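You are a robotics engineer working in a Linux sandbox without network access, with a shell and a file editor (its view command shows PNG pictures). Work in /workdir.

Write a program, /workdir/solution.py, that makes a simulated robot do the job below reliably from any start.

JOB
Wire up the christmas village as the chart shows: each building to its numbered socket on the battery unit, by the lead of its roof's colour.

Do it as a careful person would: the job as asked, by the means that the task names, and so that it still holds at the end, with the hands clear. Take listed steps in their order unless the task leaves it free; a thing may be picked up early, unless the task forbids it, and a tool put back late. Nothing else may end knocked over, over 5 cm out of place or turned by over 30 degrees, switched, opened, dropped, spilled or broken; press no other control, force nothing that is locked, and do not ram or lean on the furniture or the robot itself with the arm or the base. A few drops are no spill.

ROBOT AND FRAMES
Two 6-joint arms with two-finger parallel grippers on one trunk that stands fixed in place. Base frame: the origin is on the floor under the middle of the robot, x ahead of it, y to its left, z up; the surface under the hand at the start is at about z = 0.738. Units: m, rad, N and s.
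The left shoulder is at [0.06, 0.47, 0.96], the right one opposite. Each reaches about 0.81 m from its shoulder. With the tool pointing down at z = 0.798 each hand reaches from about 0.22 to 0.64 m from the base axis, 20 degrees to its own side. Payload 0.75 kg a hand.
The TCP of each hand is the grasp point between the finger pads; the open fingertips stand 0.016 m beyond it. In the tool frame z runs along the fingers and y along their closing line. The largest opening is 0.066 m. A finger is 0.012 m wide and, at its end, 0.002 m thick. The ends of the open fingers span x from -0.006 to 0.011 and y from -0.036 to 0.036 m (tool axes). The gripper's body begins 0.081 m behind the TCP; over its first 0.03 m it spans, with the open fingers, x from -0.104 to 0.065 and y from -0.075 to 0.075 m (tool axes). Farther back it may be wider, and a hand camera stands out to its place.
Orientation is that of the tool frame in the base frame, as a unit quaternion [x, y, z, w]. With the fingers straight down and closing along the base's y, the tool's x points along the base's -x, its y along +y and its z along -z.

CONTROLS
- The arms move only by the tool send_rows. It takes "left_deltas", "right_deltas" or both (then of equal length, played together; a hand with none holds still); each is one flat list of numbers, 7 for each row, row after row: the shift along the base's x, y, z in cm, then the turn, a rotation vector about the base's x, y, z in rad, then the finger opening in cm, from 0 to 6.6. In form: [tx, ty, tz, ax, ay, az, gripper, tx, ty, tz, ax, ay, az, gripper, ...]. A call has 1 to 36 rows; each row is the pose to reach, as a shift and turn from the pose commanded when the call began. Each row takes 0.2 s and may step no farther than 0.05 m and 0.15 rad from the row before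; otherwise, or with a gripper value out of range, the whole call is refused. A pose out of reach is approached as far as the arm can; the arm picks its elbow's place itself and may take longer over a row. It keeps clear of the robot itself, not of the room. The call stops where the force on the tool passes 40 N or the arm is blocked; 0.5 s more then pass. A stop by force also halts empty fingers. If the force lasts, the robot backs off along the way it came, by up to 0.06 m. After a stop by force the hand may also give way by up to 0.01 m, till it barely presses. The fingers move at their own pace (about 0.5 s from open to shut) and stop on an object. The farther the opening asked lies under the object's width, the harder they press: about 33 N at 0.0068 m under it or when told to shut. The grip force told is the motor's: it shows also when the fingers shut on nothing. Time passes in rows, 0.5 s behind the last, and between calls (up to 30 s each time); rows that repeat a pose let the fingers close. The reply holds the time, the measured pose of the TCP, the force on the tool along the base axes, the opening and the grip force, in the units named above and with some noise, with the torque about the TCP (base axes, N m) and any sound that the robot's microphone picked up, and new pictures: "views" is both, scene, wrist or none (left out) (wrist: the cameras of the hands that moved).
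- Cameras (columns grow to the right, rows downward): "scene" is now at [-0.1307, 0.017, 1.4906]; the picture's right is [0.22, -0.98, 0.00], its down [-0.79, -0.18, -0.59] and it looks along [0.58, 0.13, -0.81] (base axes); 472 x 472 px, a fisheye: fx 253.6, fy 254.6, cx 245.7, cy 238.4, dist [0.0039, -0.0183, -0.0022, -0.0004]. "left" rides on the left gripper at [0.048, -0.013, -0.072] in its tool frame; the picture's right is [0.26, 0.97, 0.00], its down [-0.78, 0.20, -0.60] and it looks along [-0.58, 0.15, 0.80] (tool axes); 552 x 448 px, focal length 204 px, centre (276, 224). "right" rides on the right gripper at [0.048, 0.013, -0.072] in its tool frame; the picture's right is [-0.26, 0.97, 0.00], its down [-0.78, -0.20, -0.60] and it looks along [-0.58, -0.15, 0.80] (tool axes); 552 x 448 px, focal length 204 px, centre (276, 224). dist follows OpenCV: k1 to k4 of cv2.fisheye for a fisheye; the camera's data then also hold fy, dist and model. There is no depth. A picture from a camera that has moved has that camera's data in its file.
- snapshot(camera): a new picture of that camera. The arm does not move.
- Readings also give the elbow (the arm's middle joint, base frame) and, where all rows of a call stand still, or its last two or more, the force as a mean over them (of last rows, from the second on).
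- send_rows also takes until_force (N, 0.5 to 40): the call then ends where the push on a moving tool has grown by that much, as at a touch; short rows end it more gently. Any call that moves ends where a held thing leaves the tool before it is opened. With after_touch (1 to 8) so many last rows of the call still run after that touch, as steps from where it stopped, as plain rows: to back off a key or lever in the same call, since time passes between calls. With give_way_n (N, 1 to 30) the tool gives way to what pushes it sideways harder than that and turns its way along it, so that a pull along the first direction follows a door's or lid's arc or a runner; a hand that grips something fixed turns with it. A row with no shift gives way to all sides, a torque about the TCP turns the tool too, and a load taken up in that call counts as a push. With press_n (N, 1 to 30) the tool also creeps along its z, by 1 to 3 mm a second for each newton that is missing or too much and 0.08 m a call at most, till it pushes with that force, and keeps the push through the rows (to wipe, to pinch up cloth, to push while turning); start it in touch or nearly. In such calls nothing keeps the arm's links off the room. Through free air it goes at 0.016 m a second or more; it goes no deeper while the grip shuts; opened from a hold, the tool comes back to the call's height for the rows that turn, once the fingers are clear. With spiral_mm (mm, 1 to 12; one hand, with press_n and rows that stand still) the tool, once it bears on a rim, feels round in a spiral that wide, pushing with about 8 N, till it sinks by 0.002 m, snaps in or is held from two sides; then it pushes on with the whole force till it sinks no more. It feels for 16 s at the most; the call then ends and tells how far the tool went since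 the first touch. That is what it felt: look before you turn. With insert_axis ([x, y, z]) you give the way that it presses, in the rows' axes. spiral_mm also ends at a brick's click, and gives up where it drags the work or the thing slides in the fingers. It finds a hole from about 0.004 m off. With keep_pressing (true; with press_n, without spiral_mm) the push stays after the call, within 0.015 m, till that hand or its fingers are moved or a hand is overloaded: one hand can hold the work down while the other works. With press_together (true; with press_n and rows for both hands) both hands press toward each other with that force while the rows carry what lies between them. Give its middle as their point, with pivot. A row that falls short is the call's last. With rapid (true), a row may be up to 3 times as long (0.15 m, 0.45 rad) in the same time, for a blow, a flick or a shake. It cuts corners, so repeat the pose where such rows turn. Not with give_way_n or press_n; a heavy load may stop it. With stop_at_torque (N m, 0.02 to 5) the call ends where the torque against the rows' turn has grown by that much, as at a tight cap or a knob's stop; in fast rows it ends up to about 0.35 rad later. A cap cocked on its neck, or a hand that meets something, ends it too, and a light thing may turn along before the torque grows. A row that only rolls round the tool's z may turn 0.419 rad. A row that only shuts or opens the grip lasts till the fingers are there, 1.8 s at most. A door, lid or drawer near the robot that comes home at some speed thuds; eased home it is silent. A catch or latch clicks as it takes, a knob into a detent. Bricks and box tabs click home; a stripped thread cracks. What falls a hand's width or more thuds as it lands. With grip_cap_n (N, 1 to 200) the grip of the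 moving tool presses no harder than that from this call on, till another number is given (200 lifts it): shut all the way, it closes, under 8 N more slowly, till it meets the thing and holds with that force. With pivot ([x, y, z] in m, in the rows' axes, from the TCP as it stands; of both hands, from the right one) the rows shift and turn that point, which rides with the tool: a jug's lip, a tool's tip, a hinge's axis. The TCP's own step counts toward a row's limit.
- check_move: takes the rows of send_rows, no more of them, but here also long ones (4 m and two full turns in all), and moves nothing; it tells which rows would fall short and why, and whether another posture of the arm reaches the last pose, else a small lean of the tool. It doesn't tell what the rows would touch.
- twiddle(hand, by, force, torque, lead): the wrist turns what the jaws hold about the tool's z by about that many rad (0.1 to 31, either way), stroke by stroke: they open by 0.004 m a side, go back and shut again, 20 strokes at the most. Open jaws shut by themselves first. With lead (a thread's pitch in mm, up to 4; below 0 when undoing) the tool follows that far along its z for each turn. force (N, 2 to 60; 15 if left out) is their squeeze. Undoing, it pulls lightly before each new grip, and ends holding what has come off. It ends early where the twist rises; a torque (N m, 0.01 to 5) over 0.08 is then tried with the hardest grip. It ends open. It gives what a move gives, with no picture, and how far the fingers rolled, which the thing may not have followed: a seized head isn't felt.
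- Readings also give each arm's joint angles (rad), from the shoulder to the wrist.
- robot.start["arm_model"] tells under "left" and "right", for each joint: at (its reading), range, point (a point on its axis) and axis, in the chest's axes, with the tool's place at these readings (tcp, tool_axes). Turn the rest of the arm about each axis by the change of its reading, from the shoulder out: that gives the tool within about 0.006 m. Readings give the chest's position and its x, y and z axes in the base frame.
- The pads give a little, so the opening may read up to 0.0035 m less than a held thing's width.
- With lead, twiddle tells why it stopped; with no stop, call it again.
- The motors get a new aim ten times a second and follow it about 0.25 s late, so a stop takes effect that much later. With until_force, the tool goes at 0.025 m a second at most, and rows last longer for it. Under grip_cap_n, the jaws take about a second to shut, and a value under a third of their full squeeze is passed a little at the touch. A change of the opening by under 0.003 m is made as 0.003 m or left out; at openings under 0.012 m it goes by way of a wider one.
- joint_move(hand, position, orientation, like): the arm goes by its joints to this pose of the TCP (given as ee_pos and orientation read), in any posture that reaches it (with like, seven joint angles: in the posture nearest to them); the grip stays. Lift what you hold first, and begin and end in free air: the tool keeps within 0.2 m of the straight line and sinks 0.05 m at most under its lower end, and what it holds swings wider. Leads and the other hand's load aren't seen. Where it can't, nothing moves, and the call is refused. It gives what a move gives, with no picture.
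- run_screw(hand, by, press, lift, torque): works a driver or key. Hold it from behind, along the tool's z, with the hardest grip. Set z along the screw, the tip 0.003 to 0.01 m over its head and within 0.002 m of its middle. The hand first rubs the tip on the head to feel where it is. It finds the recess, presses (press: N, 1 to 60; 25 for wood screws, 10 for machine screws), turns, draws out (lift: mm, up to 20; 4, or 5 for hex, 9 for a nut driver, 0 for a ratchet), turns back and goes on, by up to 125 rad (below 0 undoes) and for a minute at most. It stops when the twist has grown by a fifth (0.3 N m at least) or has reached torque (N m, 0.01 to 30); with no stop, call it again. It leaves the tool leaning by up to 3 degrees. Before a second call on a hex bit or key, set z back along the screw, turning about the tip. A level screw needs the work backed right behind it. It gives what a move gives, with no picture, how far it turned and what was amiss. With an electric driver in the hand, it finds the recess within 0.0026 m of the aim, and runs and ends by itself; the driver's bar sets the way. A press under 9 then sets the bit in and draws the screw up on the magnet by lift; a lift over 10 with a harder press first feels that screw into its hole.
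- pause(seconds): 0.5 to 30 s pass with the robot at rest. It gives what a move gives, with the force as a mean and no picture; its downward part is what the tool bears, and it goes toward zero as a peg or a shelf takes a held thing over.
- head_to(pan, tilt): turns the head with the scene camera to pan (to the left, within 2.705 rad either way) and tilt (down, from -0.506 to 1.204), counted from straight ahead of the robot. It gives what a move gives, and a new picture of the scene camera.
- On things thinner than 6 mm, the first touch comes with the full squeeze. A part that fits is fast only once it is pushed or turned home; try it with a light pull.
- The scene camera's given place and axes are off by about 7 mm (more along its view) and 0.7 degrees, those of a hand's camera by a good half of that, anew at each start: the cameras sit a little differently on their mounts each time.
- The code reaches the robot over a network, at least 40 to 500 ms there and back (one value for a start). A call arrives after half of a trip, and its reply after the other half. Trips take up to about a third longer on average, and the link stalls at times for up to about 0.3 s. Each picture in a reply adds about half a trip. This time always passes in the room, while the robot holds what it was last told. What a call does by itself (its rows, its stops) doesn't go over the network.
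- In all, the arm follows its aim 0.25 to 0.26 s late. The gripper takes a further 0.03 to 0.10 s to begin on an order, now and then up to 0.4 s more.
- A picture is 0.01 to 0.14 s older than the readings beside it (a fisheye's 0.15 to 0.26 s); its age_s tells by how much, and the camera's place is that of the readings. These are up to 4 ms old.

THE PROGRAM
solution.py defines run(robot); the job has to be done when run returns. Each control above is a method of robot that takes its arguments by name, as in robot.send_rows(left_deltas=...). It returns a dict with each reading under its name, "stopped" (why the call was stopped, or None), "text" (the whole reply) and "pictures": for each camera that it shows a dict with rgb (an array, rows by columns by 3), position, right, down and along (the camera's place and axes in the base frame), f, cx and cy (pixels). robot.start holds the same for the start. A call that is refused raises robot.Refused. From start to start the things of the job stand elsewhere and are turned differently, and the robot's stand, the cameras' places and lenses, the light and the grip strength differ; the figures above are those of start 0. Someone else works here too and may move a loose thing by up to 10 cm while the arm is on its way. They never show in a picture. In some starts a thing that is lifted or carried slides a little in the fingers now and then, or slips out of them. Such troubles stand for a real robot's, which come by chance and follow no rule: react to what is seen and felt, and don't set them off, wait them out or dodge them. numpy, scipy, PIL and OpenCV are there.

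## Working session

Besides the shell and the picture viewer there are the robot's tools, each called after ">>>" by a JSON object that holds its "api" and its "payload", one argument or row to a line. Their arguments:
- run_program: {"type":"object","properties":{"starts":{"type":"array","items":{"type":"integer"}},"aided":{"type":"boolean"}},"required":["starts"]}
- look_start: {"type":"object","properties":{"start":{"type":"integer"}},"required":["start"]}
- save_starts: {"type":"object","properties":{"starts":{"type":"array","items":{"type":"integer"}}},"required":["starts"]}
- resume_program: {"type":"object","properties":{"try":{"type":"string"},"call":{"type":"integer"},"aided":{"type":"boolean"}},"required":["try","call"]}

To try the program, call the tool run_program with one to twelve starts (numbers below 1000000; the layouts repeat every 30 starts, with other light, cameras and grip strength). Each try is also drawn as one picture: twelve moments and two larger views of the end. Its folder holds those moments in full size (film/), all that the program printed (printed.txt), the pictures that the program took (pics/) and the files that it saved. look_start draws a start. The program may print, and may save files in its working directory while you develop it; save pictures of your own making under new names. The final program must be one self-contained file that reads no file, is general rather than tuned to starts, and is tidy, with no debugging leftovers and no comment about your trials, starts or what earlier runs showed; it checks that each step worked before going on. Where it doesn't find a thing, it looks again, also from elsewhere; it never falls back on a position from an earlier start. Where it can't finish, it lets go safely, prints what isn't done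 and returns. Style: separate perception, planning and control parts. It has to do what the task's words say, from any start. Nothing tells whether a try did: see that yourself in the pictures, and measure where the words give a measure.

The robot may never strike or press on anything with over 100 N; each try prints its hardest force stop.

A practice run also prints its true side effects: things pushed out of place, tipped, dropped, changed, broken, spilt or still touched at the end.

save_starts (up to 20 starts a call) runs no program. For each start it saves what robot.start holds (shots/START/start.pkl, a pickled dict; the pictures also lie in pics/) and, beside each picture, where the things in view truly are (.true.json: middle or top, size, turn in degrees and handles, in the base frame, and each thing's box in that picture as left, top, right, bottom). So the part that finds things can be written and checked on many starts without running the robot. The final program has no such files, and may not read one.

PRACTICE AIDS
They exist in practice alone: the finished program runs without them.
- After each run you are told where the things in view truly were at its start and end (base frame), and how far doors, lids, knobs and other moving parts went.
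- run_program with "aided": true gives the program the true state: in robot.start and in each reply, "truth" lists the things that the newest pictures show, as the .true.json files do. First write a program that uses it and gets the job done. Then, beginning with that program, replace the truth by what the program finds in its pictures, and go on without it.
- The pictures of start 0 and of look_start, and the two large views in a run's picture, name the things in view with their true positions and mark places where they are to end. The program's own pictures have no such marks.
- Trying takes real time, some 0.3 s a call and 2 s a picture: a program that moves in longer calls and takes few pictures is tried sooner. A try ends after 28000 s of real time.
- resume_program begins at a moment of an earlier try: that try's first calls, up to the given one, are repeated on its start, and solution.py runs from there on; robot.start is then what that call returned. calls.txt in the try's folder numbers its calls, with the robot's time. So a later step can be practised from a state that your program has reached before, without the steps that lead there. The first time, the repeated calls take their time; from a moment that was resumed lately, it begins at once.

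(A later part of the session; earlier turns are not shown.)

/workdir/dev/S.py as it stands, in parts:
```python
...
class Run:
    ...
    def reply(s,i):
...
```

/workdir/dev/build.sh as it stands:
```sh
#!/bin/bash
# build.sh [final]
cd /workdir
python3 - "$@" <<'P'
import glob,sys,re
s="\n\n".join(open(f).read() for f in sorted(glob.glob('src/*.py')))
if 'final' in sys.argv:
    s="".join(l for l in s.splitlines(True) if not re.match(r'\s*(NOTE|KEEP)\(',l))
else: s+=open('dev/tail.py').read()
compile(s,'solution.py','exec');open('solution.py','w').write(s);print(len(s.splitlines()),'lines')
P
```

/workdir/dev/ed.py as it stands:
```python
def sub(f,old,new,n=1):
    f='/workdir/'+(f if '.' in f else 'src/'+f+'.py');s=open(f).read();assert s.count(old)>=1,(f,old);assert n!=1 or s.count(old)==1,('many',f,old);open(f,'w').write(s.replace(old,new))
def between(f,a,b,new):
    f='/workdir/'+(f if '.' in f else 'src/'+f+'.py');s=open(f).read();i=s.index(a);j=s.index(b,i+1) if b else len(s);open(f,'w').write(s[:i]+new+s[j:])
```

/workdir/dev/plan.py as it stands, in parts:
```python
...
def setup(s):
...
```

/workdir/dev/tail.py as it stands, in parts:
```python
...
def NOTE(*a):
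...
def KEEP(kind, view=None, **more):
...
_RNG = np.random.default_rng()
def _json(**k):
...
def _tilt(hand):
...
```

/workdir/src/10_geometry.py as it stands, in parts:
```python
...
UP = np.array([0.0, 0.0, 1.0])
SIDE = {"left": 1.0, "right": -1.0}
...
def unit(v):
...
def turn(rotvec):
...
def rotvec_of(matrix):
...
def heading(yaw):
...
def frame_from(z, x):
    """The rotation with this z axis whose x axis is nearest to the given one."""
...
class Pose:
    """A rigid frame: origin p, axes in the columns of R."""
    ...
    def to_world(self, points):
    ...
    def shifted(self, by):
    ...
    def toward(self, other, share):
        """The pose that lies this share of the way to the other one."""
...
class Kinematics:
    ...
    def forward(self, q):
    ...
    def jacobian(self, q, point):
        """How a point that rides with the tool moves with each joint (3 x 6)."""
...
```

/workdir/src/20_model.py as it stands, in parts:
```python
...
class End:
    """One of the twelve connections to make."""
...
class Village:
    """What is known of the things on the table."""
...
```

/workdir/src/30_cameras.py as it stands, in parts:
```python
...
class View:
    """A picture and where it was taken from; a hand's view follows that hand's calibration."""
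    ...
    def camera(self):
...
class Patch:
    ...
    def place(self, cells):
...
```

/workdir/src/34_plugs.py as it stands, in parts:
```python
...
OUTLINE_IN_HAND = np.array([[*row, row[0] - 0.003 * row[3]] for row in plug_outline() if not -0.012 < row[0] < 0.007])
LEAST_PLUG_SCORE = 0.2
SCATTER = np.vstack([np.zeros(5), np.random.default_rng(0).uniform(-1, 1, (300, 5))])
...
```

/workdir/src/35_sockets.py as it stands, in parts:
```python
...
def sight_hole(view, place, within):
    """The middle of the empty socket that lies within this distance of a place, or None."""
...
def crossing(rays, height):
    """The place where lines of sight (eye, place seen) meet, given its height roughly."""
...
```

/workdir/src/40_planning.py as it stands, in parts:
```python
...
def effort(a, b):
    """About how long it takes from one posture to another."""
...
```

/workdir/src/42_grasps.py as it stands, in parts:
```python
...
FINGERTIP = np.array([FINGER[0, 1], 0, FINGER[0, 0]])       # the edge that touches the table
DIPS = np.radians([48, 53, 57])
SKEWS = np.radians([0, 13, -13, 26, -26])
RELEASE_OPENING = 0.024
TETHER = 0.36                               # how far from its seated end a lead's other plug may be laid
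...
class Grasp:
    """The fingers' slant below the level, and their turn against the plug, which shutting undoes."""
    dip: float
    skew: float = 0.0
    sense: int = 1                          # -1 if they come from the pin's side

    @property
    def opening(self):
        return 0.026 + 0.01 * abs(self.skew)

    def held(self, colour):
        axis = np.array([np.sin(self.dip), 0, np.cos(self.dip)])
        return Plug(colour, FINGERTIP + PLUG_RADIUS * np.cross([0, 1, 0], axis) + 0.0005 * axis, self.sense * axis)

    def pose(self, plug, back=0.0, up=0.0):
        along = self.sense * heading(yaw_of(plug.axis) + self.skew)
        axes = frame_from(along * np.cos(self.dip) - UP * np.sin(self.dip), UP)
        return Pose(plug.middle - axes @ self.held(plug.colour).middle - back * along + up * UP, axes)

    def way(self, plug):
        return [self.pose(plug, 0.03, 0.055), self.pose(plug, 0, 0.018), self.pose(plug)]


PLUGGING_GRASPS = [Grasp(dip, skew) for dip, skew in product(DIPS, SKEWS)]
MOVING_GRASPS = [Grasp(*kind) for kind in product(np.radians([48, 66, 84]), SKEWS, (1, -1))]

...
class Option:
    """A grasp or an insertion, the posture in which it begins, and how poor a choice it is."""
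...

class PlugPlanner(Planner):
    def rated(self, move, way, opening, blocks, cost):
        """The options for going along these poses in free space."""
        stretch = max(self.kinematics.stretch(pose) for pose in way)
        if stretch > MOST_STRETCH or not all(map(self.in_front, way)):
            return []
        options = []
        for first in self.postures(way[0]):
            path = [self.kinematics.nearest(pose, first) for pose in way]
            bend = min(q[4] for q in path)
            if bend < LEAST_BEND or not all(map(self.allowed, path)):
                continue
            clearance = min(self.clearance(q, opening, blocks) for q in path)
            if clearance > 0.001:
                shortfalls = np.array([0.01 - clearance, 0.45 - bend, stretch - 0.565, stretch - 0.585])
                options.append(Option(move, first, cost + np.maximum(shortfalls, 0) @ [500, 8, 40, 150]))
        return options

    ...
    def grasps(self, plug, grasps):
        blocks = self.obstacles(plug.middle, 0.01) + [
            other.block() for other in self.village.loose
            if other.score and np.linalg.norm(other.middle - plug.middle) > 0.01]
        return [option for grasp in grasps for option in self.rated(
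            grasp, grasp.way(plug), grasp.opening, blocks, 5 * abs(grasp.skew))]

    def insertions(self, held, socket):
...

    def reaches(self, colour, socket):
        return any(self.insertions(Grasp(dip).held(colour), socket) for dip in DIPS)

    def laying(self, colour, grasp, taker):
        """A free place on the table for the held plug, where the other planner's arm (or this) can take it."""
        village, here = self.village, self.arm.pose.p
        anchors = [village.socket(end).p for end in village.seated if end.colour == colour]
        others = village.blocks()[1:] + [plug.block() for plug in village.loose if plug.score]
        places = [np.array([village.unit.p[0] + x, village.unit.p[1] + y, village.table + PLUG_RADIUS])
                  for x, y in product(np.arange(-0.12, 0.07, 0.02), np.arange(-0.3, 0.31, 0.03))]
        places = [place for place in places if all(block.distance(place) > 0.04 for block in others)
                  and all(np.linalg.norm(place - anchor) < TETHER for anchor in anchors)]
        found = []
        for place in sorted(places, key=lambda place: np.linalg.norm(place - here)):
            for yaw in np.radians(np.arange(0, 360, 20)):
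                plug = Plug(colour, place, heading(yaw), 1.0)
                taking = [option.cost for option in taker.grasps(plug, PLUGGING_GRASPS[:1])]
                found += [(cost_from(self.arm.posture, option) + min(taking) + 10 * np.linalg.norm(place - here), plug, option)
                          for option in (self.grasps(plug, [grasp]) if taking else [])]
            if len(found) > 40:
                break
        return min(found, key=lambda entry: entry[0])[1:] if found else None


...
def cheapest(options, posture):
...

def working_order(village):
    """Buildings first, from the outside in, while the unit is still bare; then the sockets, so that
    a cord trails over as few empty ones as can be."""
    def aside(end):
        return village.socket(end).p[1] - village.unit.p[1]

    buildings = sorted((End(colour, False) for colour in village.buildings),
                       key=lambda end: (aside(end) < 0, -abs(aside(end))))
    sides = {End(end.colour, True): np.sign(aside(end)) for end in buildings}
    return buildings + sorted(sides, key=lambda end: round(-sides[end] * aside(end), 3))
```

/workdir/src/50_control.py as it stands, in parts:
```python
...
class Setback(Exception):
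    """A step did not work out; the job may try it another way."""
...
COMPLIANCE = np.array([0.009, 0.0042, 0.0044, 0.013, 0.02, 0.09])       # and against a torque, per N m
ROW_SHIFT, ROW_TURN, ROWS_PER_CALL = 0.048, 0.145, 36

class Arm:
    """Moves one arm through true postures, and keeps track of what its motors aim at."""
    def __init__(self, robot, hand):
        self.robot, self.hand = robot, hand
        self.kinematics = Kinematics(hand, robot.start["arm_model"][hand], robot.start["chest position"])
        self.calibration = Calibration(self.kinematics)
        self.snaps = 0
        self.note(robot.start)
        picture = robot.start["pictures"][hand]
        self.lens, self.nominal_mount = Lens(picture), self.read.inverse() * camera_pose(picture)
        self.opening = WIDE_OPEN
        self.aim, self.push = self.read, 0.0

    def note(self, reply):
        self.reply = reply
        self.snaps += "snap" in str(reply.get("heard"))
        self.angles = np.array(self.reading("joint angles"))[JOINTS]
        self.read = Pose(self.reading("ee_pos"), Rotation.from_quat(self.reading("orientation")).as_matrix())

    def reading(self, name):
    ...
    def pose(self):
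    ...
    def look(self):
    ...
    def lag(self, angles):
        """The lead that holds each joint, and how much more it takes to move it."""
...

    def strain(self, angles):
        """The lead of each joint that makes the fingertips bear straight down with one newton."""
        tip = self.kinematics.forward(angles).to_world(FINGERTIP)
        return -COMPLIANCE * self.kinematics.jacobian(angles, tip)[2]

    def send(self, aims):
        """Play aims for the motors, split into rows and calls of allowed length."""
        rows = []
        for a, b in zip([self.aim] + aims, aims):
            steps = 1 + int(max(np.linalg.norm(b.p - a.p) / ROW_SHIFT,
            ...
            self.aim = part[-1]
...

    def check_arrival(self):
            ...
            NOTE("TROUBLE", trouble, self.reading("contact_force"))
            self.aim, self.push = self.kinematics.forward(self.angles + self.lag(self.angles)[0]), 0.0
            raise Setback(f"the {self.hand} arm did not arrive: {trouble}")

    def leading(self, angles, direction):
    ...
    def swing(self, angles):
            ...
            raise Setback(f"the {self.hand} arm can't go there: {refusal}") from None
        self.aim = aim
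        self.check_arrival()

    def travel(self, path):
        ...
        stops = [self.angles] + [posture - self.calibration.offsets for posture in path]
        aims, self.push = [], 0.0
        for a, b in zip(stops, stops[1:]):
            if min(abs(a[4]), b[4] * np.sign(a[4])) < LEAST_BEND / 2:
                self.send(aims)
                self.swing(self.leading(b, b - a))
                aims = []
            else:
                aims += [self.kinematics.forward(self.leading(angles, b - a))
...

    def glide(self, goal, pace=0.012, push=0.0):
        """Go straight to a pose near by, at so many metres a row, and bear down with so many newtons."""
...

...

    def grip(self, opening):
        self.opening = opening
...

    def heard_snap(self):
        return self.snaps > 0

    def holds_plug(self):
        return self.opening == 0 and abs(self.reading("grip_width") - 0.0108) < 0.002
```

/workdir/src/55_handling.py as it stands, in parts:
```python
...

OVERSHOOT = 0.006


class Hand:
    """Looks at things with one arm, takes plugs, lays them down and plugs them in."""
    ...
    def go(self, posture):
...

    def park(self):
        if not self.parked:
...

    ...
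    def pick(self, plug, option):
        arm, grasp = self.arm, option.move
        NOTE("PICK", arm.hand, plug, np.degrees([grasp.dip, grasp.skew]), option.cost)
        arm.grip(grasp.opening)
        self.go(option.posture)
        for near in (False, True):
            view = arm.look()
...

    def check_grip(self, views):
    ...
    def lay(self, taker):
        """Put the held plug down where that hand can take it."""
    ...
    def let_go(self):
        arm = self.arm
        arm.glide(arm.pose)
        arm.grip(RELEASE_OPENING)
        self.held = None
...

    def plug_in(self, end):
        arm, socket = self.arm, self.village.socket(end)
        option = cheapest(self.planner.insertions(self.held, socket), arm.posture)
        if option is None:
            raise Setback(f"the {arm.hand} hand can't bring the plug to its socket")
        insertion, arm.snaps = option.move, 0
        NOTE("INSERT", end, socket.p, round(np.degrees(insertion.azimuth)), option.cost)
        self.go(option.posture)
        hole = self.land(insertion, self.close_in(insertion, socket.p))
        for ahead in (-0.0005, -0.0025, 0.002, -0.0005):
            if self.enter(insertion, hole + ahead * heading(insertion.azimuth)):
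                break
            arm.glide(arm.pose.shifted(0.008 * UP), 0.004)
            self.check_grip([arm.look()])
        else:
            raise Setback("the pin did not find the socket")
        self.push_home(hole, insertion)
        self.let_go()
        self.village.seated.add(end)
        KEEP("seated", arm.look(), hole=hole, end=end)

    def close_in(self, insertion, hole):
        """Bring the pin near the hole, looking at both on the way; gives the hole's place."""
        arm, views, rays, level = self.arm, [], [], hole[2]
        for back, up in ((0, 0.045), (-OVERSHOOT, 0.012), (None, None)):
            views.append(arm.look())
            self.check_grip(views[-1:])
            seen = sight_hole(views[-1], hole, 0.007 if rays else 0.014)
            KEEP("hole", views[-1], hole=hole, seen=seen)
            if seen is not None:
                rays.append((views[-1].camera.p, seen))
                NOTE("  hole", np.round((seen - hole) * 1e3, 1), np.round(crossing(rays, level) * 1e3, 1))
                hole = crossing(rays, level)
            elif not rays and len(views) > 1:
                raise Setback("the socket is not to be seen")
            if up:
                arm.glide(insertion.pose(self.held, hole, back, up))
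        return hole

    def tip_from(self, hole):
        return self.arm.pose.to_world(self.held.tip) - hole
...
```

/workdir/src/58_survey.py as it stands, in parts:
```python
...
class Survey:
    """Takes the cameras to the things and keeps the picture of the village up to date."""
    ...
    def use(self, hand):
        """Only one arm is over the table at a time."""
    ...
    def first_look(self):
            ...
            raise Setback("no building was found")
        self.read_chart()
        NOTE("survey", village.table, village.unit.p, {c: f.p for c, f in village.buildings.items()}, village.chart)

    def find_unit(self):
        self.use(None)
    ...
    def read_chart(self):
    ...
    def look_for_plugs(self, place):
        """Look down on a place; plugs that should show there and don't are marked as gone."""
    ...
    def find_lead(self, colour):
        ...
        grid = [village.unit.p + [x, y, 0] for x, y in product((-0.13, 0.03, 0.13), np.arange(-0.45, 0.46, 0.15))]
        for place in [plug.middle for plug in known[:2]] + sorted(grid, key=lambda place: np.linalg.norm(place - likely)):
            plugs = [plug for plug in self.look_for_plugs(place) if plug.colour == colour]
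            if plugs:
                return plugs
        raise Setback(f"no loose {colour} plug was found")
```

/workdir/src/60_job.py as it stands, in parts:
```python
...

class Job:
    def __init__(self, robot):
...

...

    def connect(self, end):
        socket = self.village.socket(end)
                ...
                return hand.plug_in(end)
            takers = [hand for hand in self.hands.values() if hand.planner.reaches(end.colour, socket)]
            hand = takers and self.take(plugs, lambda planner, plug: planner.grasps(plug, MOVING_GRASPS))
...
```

View /workdir/dev/v/a.png

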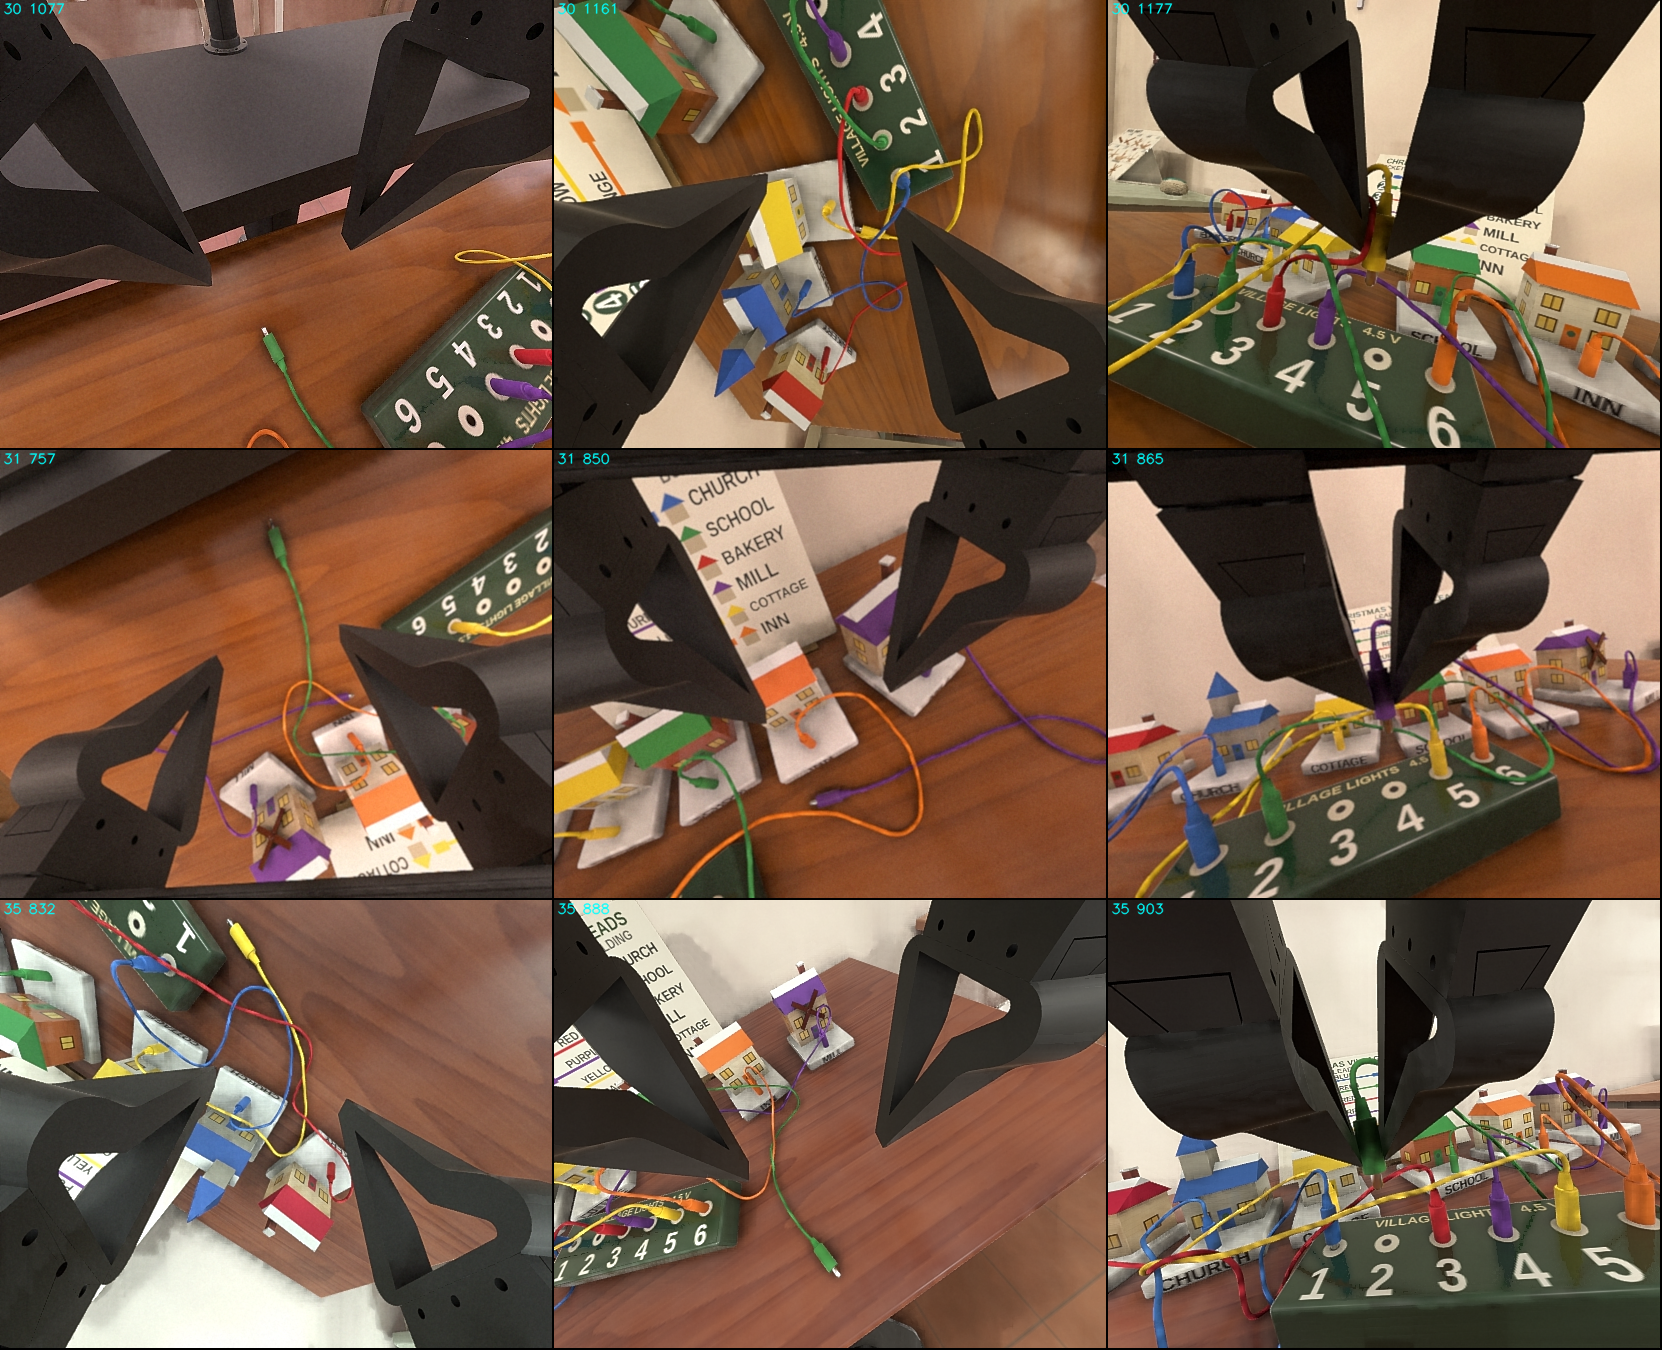

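```bash
cd /workdir && cp -r src dev/src_022 && cd dev && cat > e.py <<'E'
from ed import *
# ---- arm
sub('50_control','''        self.aim, self.push = self.read, 0.0
''','''        self.aim, self.aim_known = self.read, True
''')
sub('50_control','''            self.aim, self.push = self.kinematics.forward(self.angles + self.lag(self.angles)[0]), 0.0
''','''            self.aim, self.aim_known = self.kinematics.forward(self.angles + self.lag(self.angles)[0]), False
''')
sub('50_control','''        self.aim = aim
        self.check_arrival()''','''        self.aim, self.aim_known = aim, True
        self.check_arrival()''')
sub('50_control',"        aims, self.push = [], 0.0\n","        aims = []\n")
sub('50_control','''        self.send(aims)
        self.note(self.robot.pause''','''        self.send(aims)
        if not self.aim_known:
            self.swing(self.leading(stops[-1], stops[-1] - self.angles))
        self.note(self.robot.pause''')
between('50_control','    def strain(','    def send(','''    def strain(self, force):
        """The lead of each joint that makes the fingertips push with this force."""
        return COMPLIANCE * (force @ self.kinematics.jacobian(self.angles, self.read.to_world(FINGERTIP)))

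''')
between('50_control','    def glide(','    def grip(','''    def glide(self, goal, pace=0.012):
        """Go straight to a pose near by, at so many metres a row."""
        start, nearest = self.pose, self.kinematics.nearest
        swing = np.linalg.norm(rotvec_of(goal.R @ start.R.T))
        count = 1 + int(max(np.linalg.norm(goal.p - start.p) / pace, swing / 0.07))
        path = [nearest(start.toward(goal, k / count), self.posture) for k in range(count + 1)]
        if any(q is None for q in path):
            raise Setback(f"it is out of the {self.hand} arm's reach")
        aimed, (sag, friction) = nearest(self.aim, self.angles), self.lag(self.angles)
        lead = np.zeros(6) if aimed is None else np.clip(aimed - self.angles - sag, -1.3 * friction, 1.3 * friction)
        moving, aims = np.ptp(path, axis=0) > 0.0006, []
        for before, q in zip(path, path[1:]):
            angles = self.angles + q - path[0]
            (sag, friction), direction = self.lag(angles), np.sign(q - before)
            lead = np.where(moving, direction * np.maximum(friction, direction * lead), lead)
            aims.append(self.kinematics.forward(angles + sag + lead))
        self.send(aims + aims[-1:] * 2)
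        NOTE("  glide", np.round((goal.p - start.p) * 1e3, 1), np.round((self.pose.p - goal.p) * 1e3, 1), self.reading("mean force"), self.reply.get("heard") or "")

    def bear(self, push, circle=0.0, side=0.0):
        """Bear down with so many newtons from where the hand is; a circling aim makes friction let go."""
        (sag, friction), strain, forward = self.lag(self.angles), self.strain(-push * UP), self.kinematics.forward
        angles = self.angles + sag + strain + friction * np.sign(np.round(strain / 0.004))
        ways = [share * heading(step * np.pi / 3) for step, share in enumerate(CIRCLING)] if circle or side else []
        self.send([forward(angles + self.strain(side * way)).shifted(circle * way) for way in ways] + [forward(angles)] * 3)

    def touch_down(self, goal, within):
        """Lower the hand to about a pose, in small steps, till it rests lightly on something."""
        self.glide(goal.shifted(within * UP), 0.005)
        for _ in range(3 + int(2 * within / 0.003)):
            height = self.pose.p[2]
            self.glide(Pose(np.r_[goal.p[:2], height - 0.003], goal.R), 0.002)
            if self.reading("mean force")[2] > 4.5 or height - self.pose.p[2] < 0.001:
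                height = self.pose.p[2]
                give = self.kinematics.jacobian(self.angles, self.read.p)[2] @ self.strain(UP)
                self.bear(0.0055 / give)
                if height - self.pose.p[2] < 0.0023:
                    return
        raise Setback(f"the {self.hand} hand felt nothing under it")

''')
sub('50_control','''    def heard_snap(self):
        return self.snaps > 0

''','')
sub('50_control',"        self.snaps = 0\n","        self.snapped = False\n")
sub('50_control','self.snaps += "snap"','self.snapped |= "snap"')
sub('50_control',"ROW_SHIFT, ROW_TURN, ROWS","CIRCLING = (0.6, 1, 1, 1, 1, 1, 1, 0.8, 0.6, 0.3)\nROW_SHIFT, ROW_TURN, ROWS")
# ---- hand
sub('55_handling',"OVERSHOOT = 0.006\n\n\n","")
between('55_handling','    def plug_in(',None,'''    def plug_in(self, end):
        arm, socket = self.arm, self.village.socket(end)
        option = cheapest(self.planner.insertions(self.held, socket), arm.posture)
        if option is None:
            raise Setback(f"the {arm.hand} hand can't bring the plug to its socket")
        insertion = option.move
        NOTE("INSERT", end, socket.p, round(np.degrees(insertion.azimuth)), option.cost)
        self.begin(option)
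        hole = self.close_in(insertion, socket.p)
        arm.snapped = False
        for ahead in (-0.0005, -0.0028, 0.002):
            if self.enter(insertion, hole + ahead * heading(insertion.azimuth)):
                break
            arm.bear(0)
            arm.glide(arm.pose.shifted(0.008 * UP), 0.004)
            self.check_grip([arm.look()])
        else:
            raise Setback("the pin did not find the socket")
        self.push_home(hole, insertion)
        self.village.seated.add(end)
        self.let_go()
        KEEP("seated", arm.look(), hole=hole, end=end)

    def close_in(self, insertion, hole):
        """Bring the pin near the hole, looking at both on the way; gives the hole's place."""
        arm, views, rays, level = self.arm, [], [], hole[2]
        for up in (0.045, 0.012, None):
            views.append(arm.look())
            self.check_grip(views[-1:])
            seen = sight_hole(views[-1], hole, 0.007 if rays else 0.014)
            KEEP("hole", views[-1], hole=hole, seen=seen)
            if seen is not None:
                rays.append((views[-1].camera.p, seen))
                NOTE("  hole", np.round((seen - hole) * 1e3, 1), np.round(crossing(rays, level) * 1e3, 1))
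                hole = crossing(rays, level)
            elif not rays and len(views) > 1:
                raise Setback("the socket is not to be seen")
            if up:
                arm.glide(insertion.pose(self.held, hole, 0, up))
        return hole

    def tip_from(self, hole):
        return self.arm.pose.to_world(self.held.tip) - hole

    def enter(self, insertion, hole):
        """Set the pin on the hole and work it in; tells whether it has gone in."""
        arm, trace = self.arm, []
        off = lambda: np.round(self.tip_from(hole) @ turn(UP * insertion.azimuth) * 1e3, 1).tolist() + [arm.reading("mean force")[2]]
        for up in (0.007, 0.0045, 0.003, 0.003, 0.003):
            arm.glide(insertion.pose(self.held, hole, 0, up), 0.002)
            if up <= 0.003 and np.hypot(*self.tip_from(hole)[:2]) < 0.0007:
                break
        trace.append(off())
        for up in (0, -0.002, -0.004):
            arm.glide(insertion.pose(self.held, hole, 0, up), 0.0015)
            trace.append(off())
            if self.tip_from(hole)[2] - up > 0.0012:
                break
        touched = self.tip_from(hole)[2]
        variant = int(_RNG.integers(3))
        for push in (4, 6.5, 9, 9):
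            arm.bear(push, *[(0.002, 0), (0, 3), (0.0013, 2)][variant])
            trace.append(off())
            if self.tip_from(hole)[2] < max(-0.0032, touched - 0.003):
                break
        entered = self.tip_from(hole)[2] < max(-0.0022, touched - 0.002)
        NOTE("TRIAL", _json(variant=variant, ok=bool(entered), tilt=_tilt(self), trace=trace))
        KEEP("entered", arm.look(), hole=hole, held=self.held, pose=arm.pose)
        return entered

    def push_home(self, hole, insertion):
        arm = self.arm
        for push in (8, 11, 14, 17, 20, 23, 26, 29, 29):
            if not arm.snapped:
                arm.bear(push, 0.0015 * (push > 18))
                NOTE("  press", push, np.round(self.tip_from(hole) @ turn(UP * insertion.azimuth) * 1e3, 1), arm.reading("mean force"), _tilt(self))
                last = push
        arm.bear(1)
        NOTE("  HOME", arm.snapped, locals().get("last", 0), np.round(self.tip_from(hole) @ turn(UP * insertion.azimuth) * 1e3, 1), _tilt(self))
        KEEP("home", arm.look(), hole=hole, held=self.held, pose=arm.pose)
        if not arm.snapped:
            raise Setback("the plug did not snap home")
''')
sub('55_handling','''        arm.glide(arm.pose)
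''','''        arm.bear(0)
''')
sub('55_handling','''    def park(self):''','''    def begin(self, option):
        self.planner.tried.append(option.posture)
        self.go(option.posture)

    def park(self):''')
sub('55_handling',"        self.go(option.posture)\n        for near","        self.begin(option)\n        for near")
sub('55_handling',"        self.go(option.posture)\n        arm.glide(option","        self.begin(option)\n        arm.glide(option")
sub('55_handling',"np.degrees([grasp.dip, grasp.skew])","np.degrees([grasp.dip, grasp.skew, grasp.lean])")
# ---- planning
sub('42_grasps','''    sense: int = 1                          # -1 if they come from the pin's side
''','''    sense: int = 1                          # -1 if they come from the pin's side
    lean: float = 0.0                       # to one side, about the plug's axis
''')
sub('42_grasps',"return 0.026 + 0.01 * abs(self.skew)","return 0.026 + 0.01 * abs(self.skew) - 0.014 * abs(self.lean)")
sub('42_grasps','''        axes = frame_from(along * np.cos(self.dip) - UP * np.sin(self.dip), UP)
        return Pose(plug.middle - axes @ self.held(plug.colour).middle - back * along + up * UP, axes)
''','''        axes = turn(self.lean * along) @ frame_from(along * np.cos(self.dip) - UP * np.sin(self.dip), UP)
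        up += abs(self.lean) * self.opening / 2
        return Pose(plug.middle - axes @ self.held(plug.colour).middle - back * along + up * UP, axes)
''')
sub('42_grasps',"SKEWS, (1, -1))]","SKEWS, (1, -1), LEANS)]")
sub('42_grasps',"RELEASE_OPENING = 0.024","LEANS = np.radians([0, 18, -18])\nRELEASE_OPENING = 0.024")
sub('42_grasps',"5 * abs(grasp.skew))]","5 * abs(grasp.skew) + 12 * abs(grasp.lean))]")
sub('42_grasps','''class PlugPlanner(Planner):
''','''class PlugPlanner(Planner):
    def __init__(self, arm, village):
        super().__init__(arm, village)
        self.tried, self.failed = [], []    # postures in which moves of this attempt, and of failed ones, began

''')
sub('42_grasps','''                options.append(Option(move, first, cost + np.maximum(shortfalls, 0) @ [500, 8, 40, 150]))
''','''                risk = np.maximum(shortfalls, 0) @ [500, 8, 40, 150] + 2 * sum(effort(first, q) < 0.2 for q in self.failed)
                options.append(Option(move, first, cost + risk))
''')
between('42_grasps','    def reaches(','    def laying(','''    def difficulty(self, end):
        """The cost of this arm's best insertion at an end; infinite if it has none."""
        return min((option.cost for dip in DIPS[::2]
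                    for option in self.insertions(Grasp(dip).held(end.colour), self.village.socket(end))), default=np.inf)

''')
between('42_grasps','def working_order(',None,'''def working_order(village):
    """Lead by lead from the farthest on, so that no cord is drawn across plugs that still lie there."""
    def distance(colour):
        return max((plug.middle[0] for plug in village.loose if plug.colour == colour and plug.score > 0.5), default=0)

    colours = sorted(village.buildings, key=distance, reverse=True)
    return [End(colour, at_unit) for colour, at_unit in product(colours, (False, True))]


def next_end(pending, village, arms):
    """The first of these ends whose plug won't stand in the way to a building that still needs its own."""
    def difficulty(end, seated):
        return min(PlugPlanner(arm, replace(village, seated=seated)).difficulty(end) for arm in arms)

    def in_the_way(end):
        return end.at_unit and any(difficulty(other, village.seated | {end}) > max(3, difficulty(other, village.seated) + 1)
                                   for other in pending if not other.at_unit)

    return next(end for end in pending if not in_the_way(end))
''')
# ---- survey
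sub('58_survey','''        self.read_chart()
''','''        self.read_chart()
        for aside in (0.19, -0.19):
            self.look_for_plugs(village.unit.p + [-0.05, aside, 0])
''')
between('58_survey','        for place in [plug.middle for plug in known[:2]]',None,'''        for place in [plug.middle for plug in known[:2]] + sorted(grid, key=lambda place: np.linalg.norm(place - likely)):
            plugs = [plug for plug in self.look_for_plugs(place) if plug.colour == colour and plug.score > SURE_PLUG_SCORE]
            if plugs:
                return plugs
        doubtful = [plug for plug in village.loose if plug.colour == colour and plug.score]
        if not doubtful:
            raise Setback(f"no loose {colour} plug was found")
        return doubtful
''')
sub('34_plugs',"LEAST_PLUG_SCORE = 0.2","LEAST_PLUG_SCORE, SURE_PLUG_SCORE = 0.2, 0.45")
sub('42_grasps',"plug.score > 0.5","plug.score > SURE_PLUG_SCORE")
between('60_job','class Job',"    def connect(",'''MOST_FAILURES = 5                           # for each end


class Job:
    def __init__(self, robot):
        self.village = Village()
        self.arms = {name: Arm(robot, name) for name in SIDE}
        self.hands = {name: Hand(arm, self.village) for name, arm in self.arms.items()}
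        self.survey = Survey(robot, self.hands, self.village)

    def run(self):
        self.survey.first_look()
        self.wire_up()
        self.survey.use(None)
        KEEP("scene", View(self.survey.robot.snapshot(camera="scene")["pictures"]["scene"]))
        print("seated", len(self.village.seated))

    def wire_up(self):
        """Make all connections; one that has failed twice waits for the others."""
        order, failures = working_order(self.village), Counter()
        while pending := [end for end in order if end not in self.village.seated and failures[end] < MOST_FAILURES]:
            end = next_end(sorted(pending, key=lambda end: failures[end] // 2), self.village, self.arms.values())
            try:
                self.connect(end)
            except Setback as setback:
                NOTE("SETBACK", end, setback)
                failures[end] += 1
                for hand in self.hands.values():
                    hand.planner.failed += hand.planner.tried[-1:]
                    self.recover(hand)
            for hand in self.hands.values():
                hand.planner.tried.clear()
            KEEP("scene", View(self.survey.robot.snapshot(camera="scene")["pictures"]["scene"]))

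    def recover(self, hand):
        try:
            if hand.held and hand.arm.holds_plug():
                hand.arm.bear(0)
                hand.arm.glide(hand.arm.pose.shifted(0.04 * UP), 0.006)
                return hand.lay(hand)
        except Setback as setback:
            NOTE("RECOVERY FAILED", setback)
        try:
            if not hand.parked:
                hand.let_go()
        except Setback as setback:
            NOTE("RECOVERY FAILED", setback)

''')
sub('60_job',"hand.planner.reaches(end.colour, socket)]","hand.planner.difficulty(end) < np.inf]")
E
python3 e.py && ./build.sh && cat > t.py <<'E'
from plan import *
for s in list(L)[:8]:
    v,P=setup(s);t=time.time();order=working_order(v);out=[]
    if len(v.buildings)<6: continue
    while pending:=[e for e in order if e not in v.seated]:
        e=next_end(pending,v,[p.arm for p in P.values()]);out.append(f"{e.colour[0]}{'U' if e.at_unit else 'b'}{min(p.difficulty(e) for p in P.values()):.0f}");v.seated.add(e)
    print(s,' '.join(out),round(time.time()-t))
E
python3 t.py; python3 --version
```

```text
1832 lines
1 yb0 yU0 pb0 pU0 bb0 bU0 ob0 oU0 gb3 gU0 rb0 rU0 12
2 pb0 pU0 yb0 yU0 ob0 oU0 bb0 bU0 gb2 gU0 rb0 rU0 10
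4 yb0 yU0 pb0 pU0 bb0 bU0 ob0 oU0 rb0 rU0 gb2 gU0 11
6 yb0 yU0 pb0 pU0 ob0 oU0 bb0 bU0 rb0 rU0 gb0 gU0 10
7 yb1 yU0 pb0 pU0 bb0 bU0 ob0 oU0 rb0 rU0 gb0 gU0 10
8 pb0 pU0 yb0 yU0 ob0 oU0 bb0 bU0 gb2 gU0 rb0 rU0 12
9 pb0 pU0 yb0 yU0 ob0 oU0 bb0 bU0 rb0 rU0 gb0 gU0 11
Python 3.13.15
```

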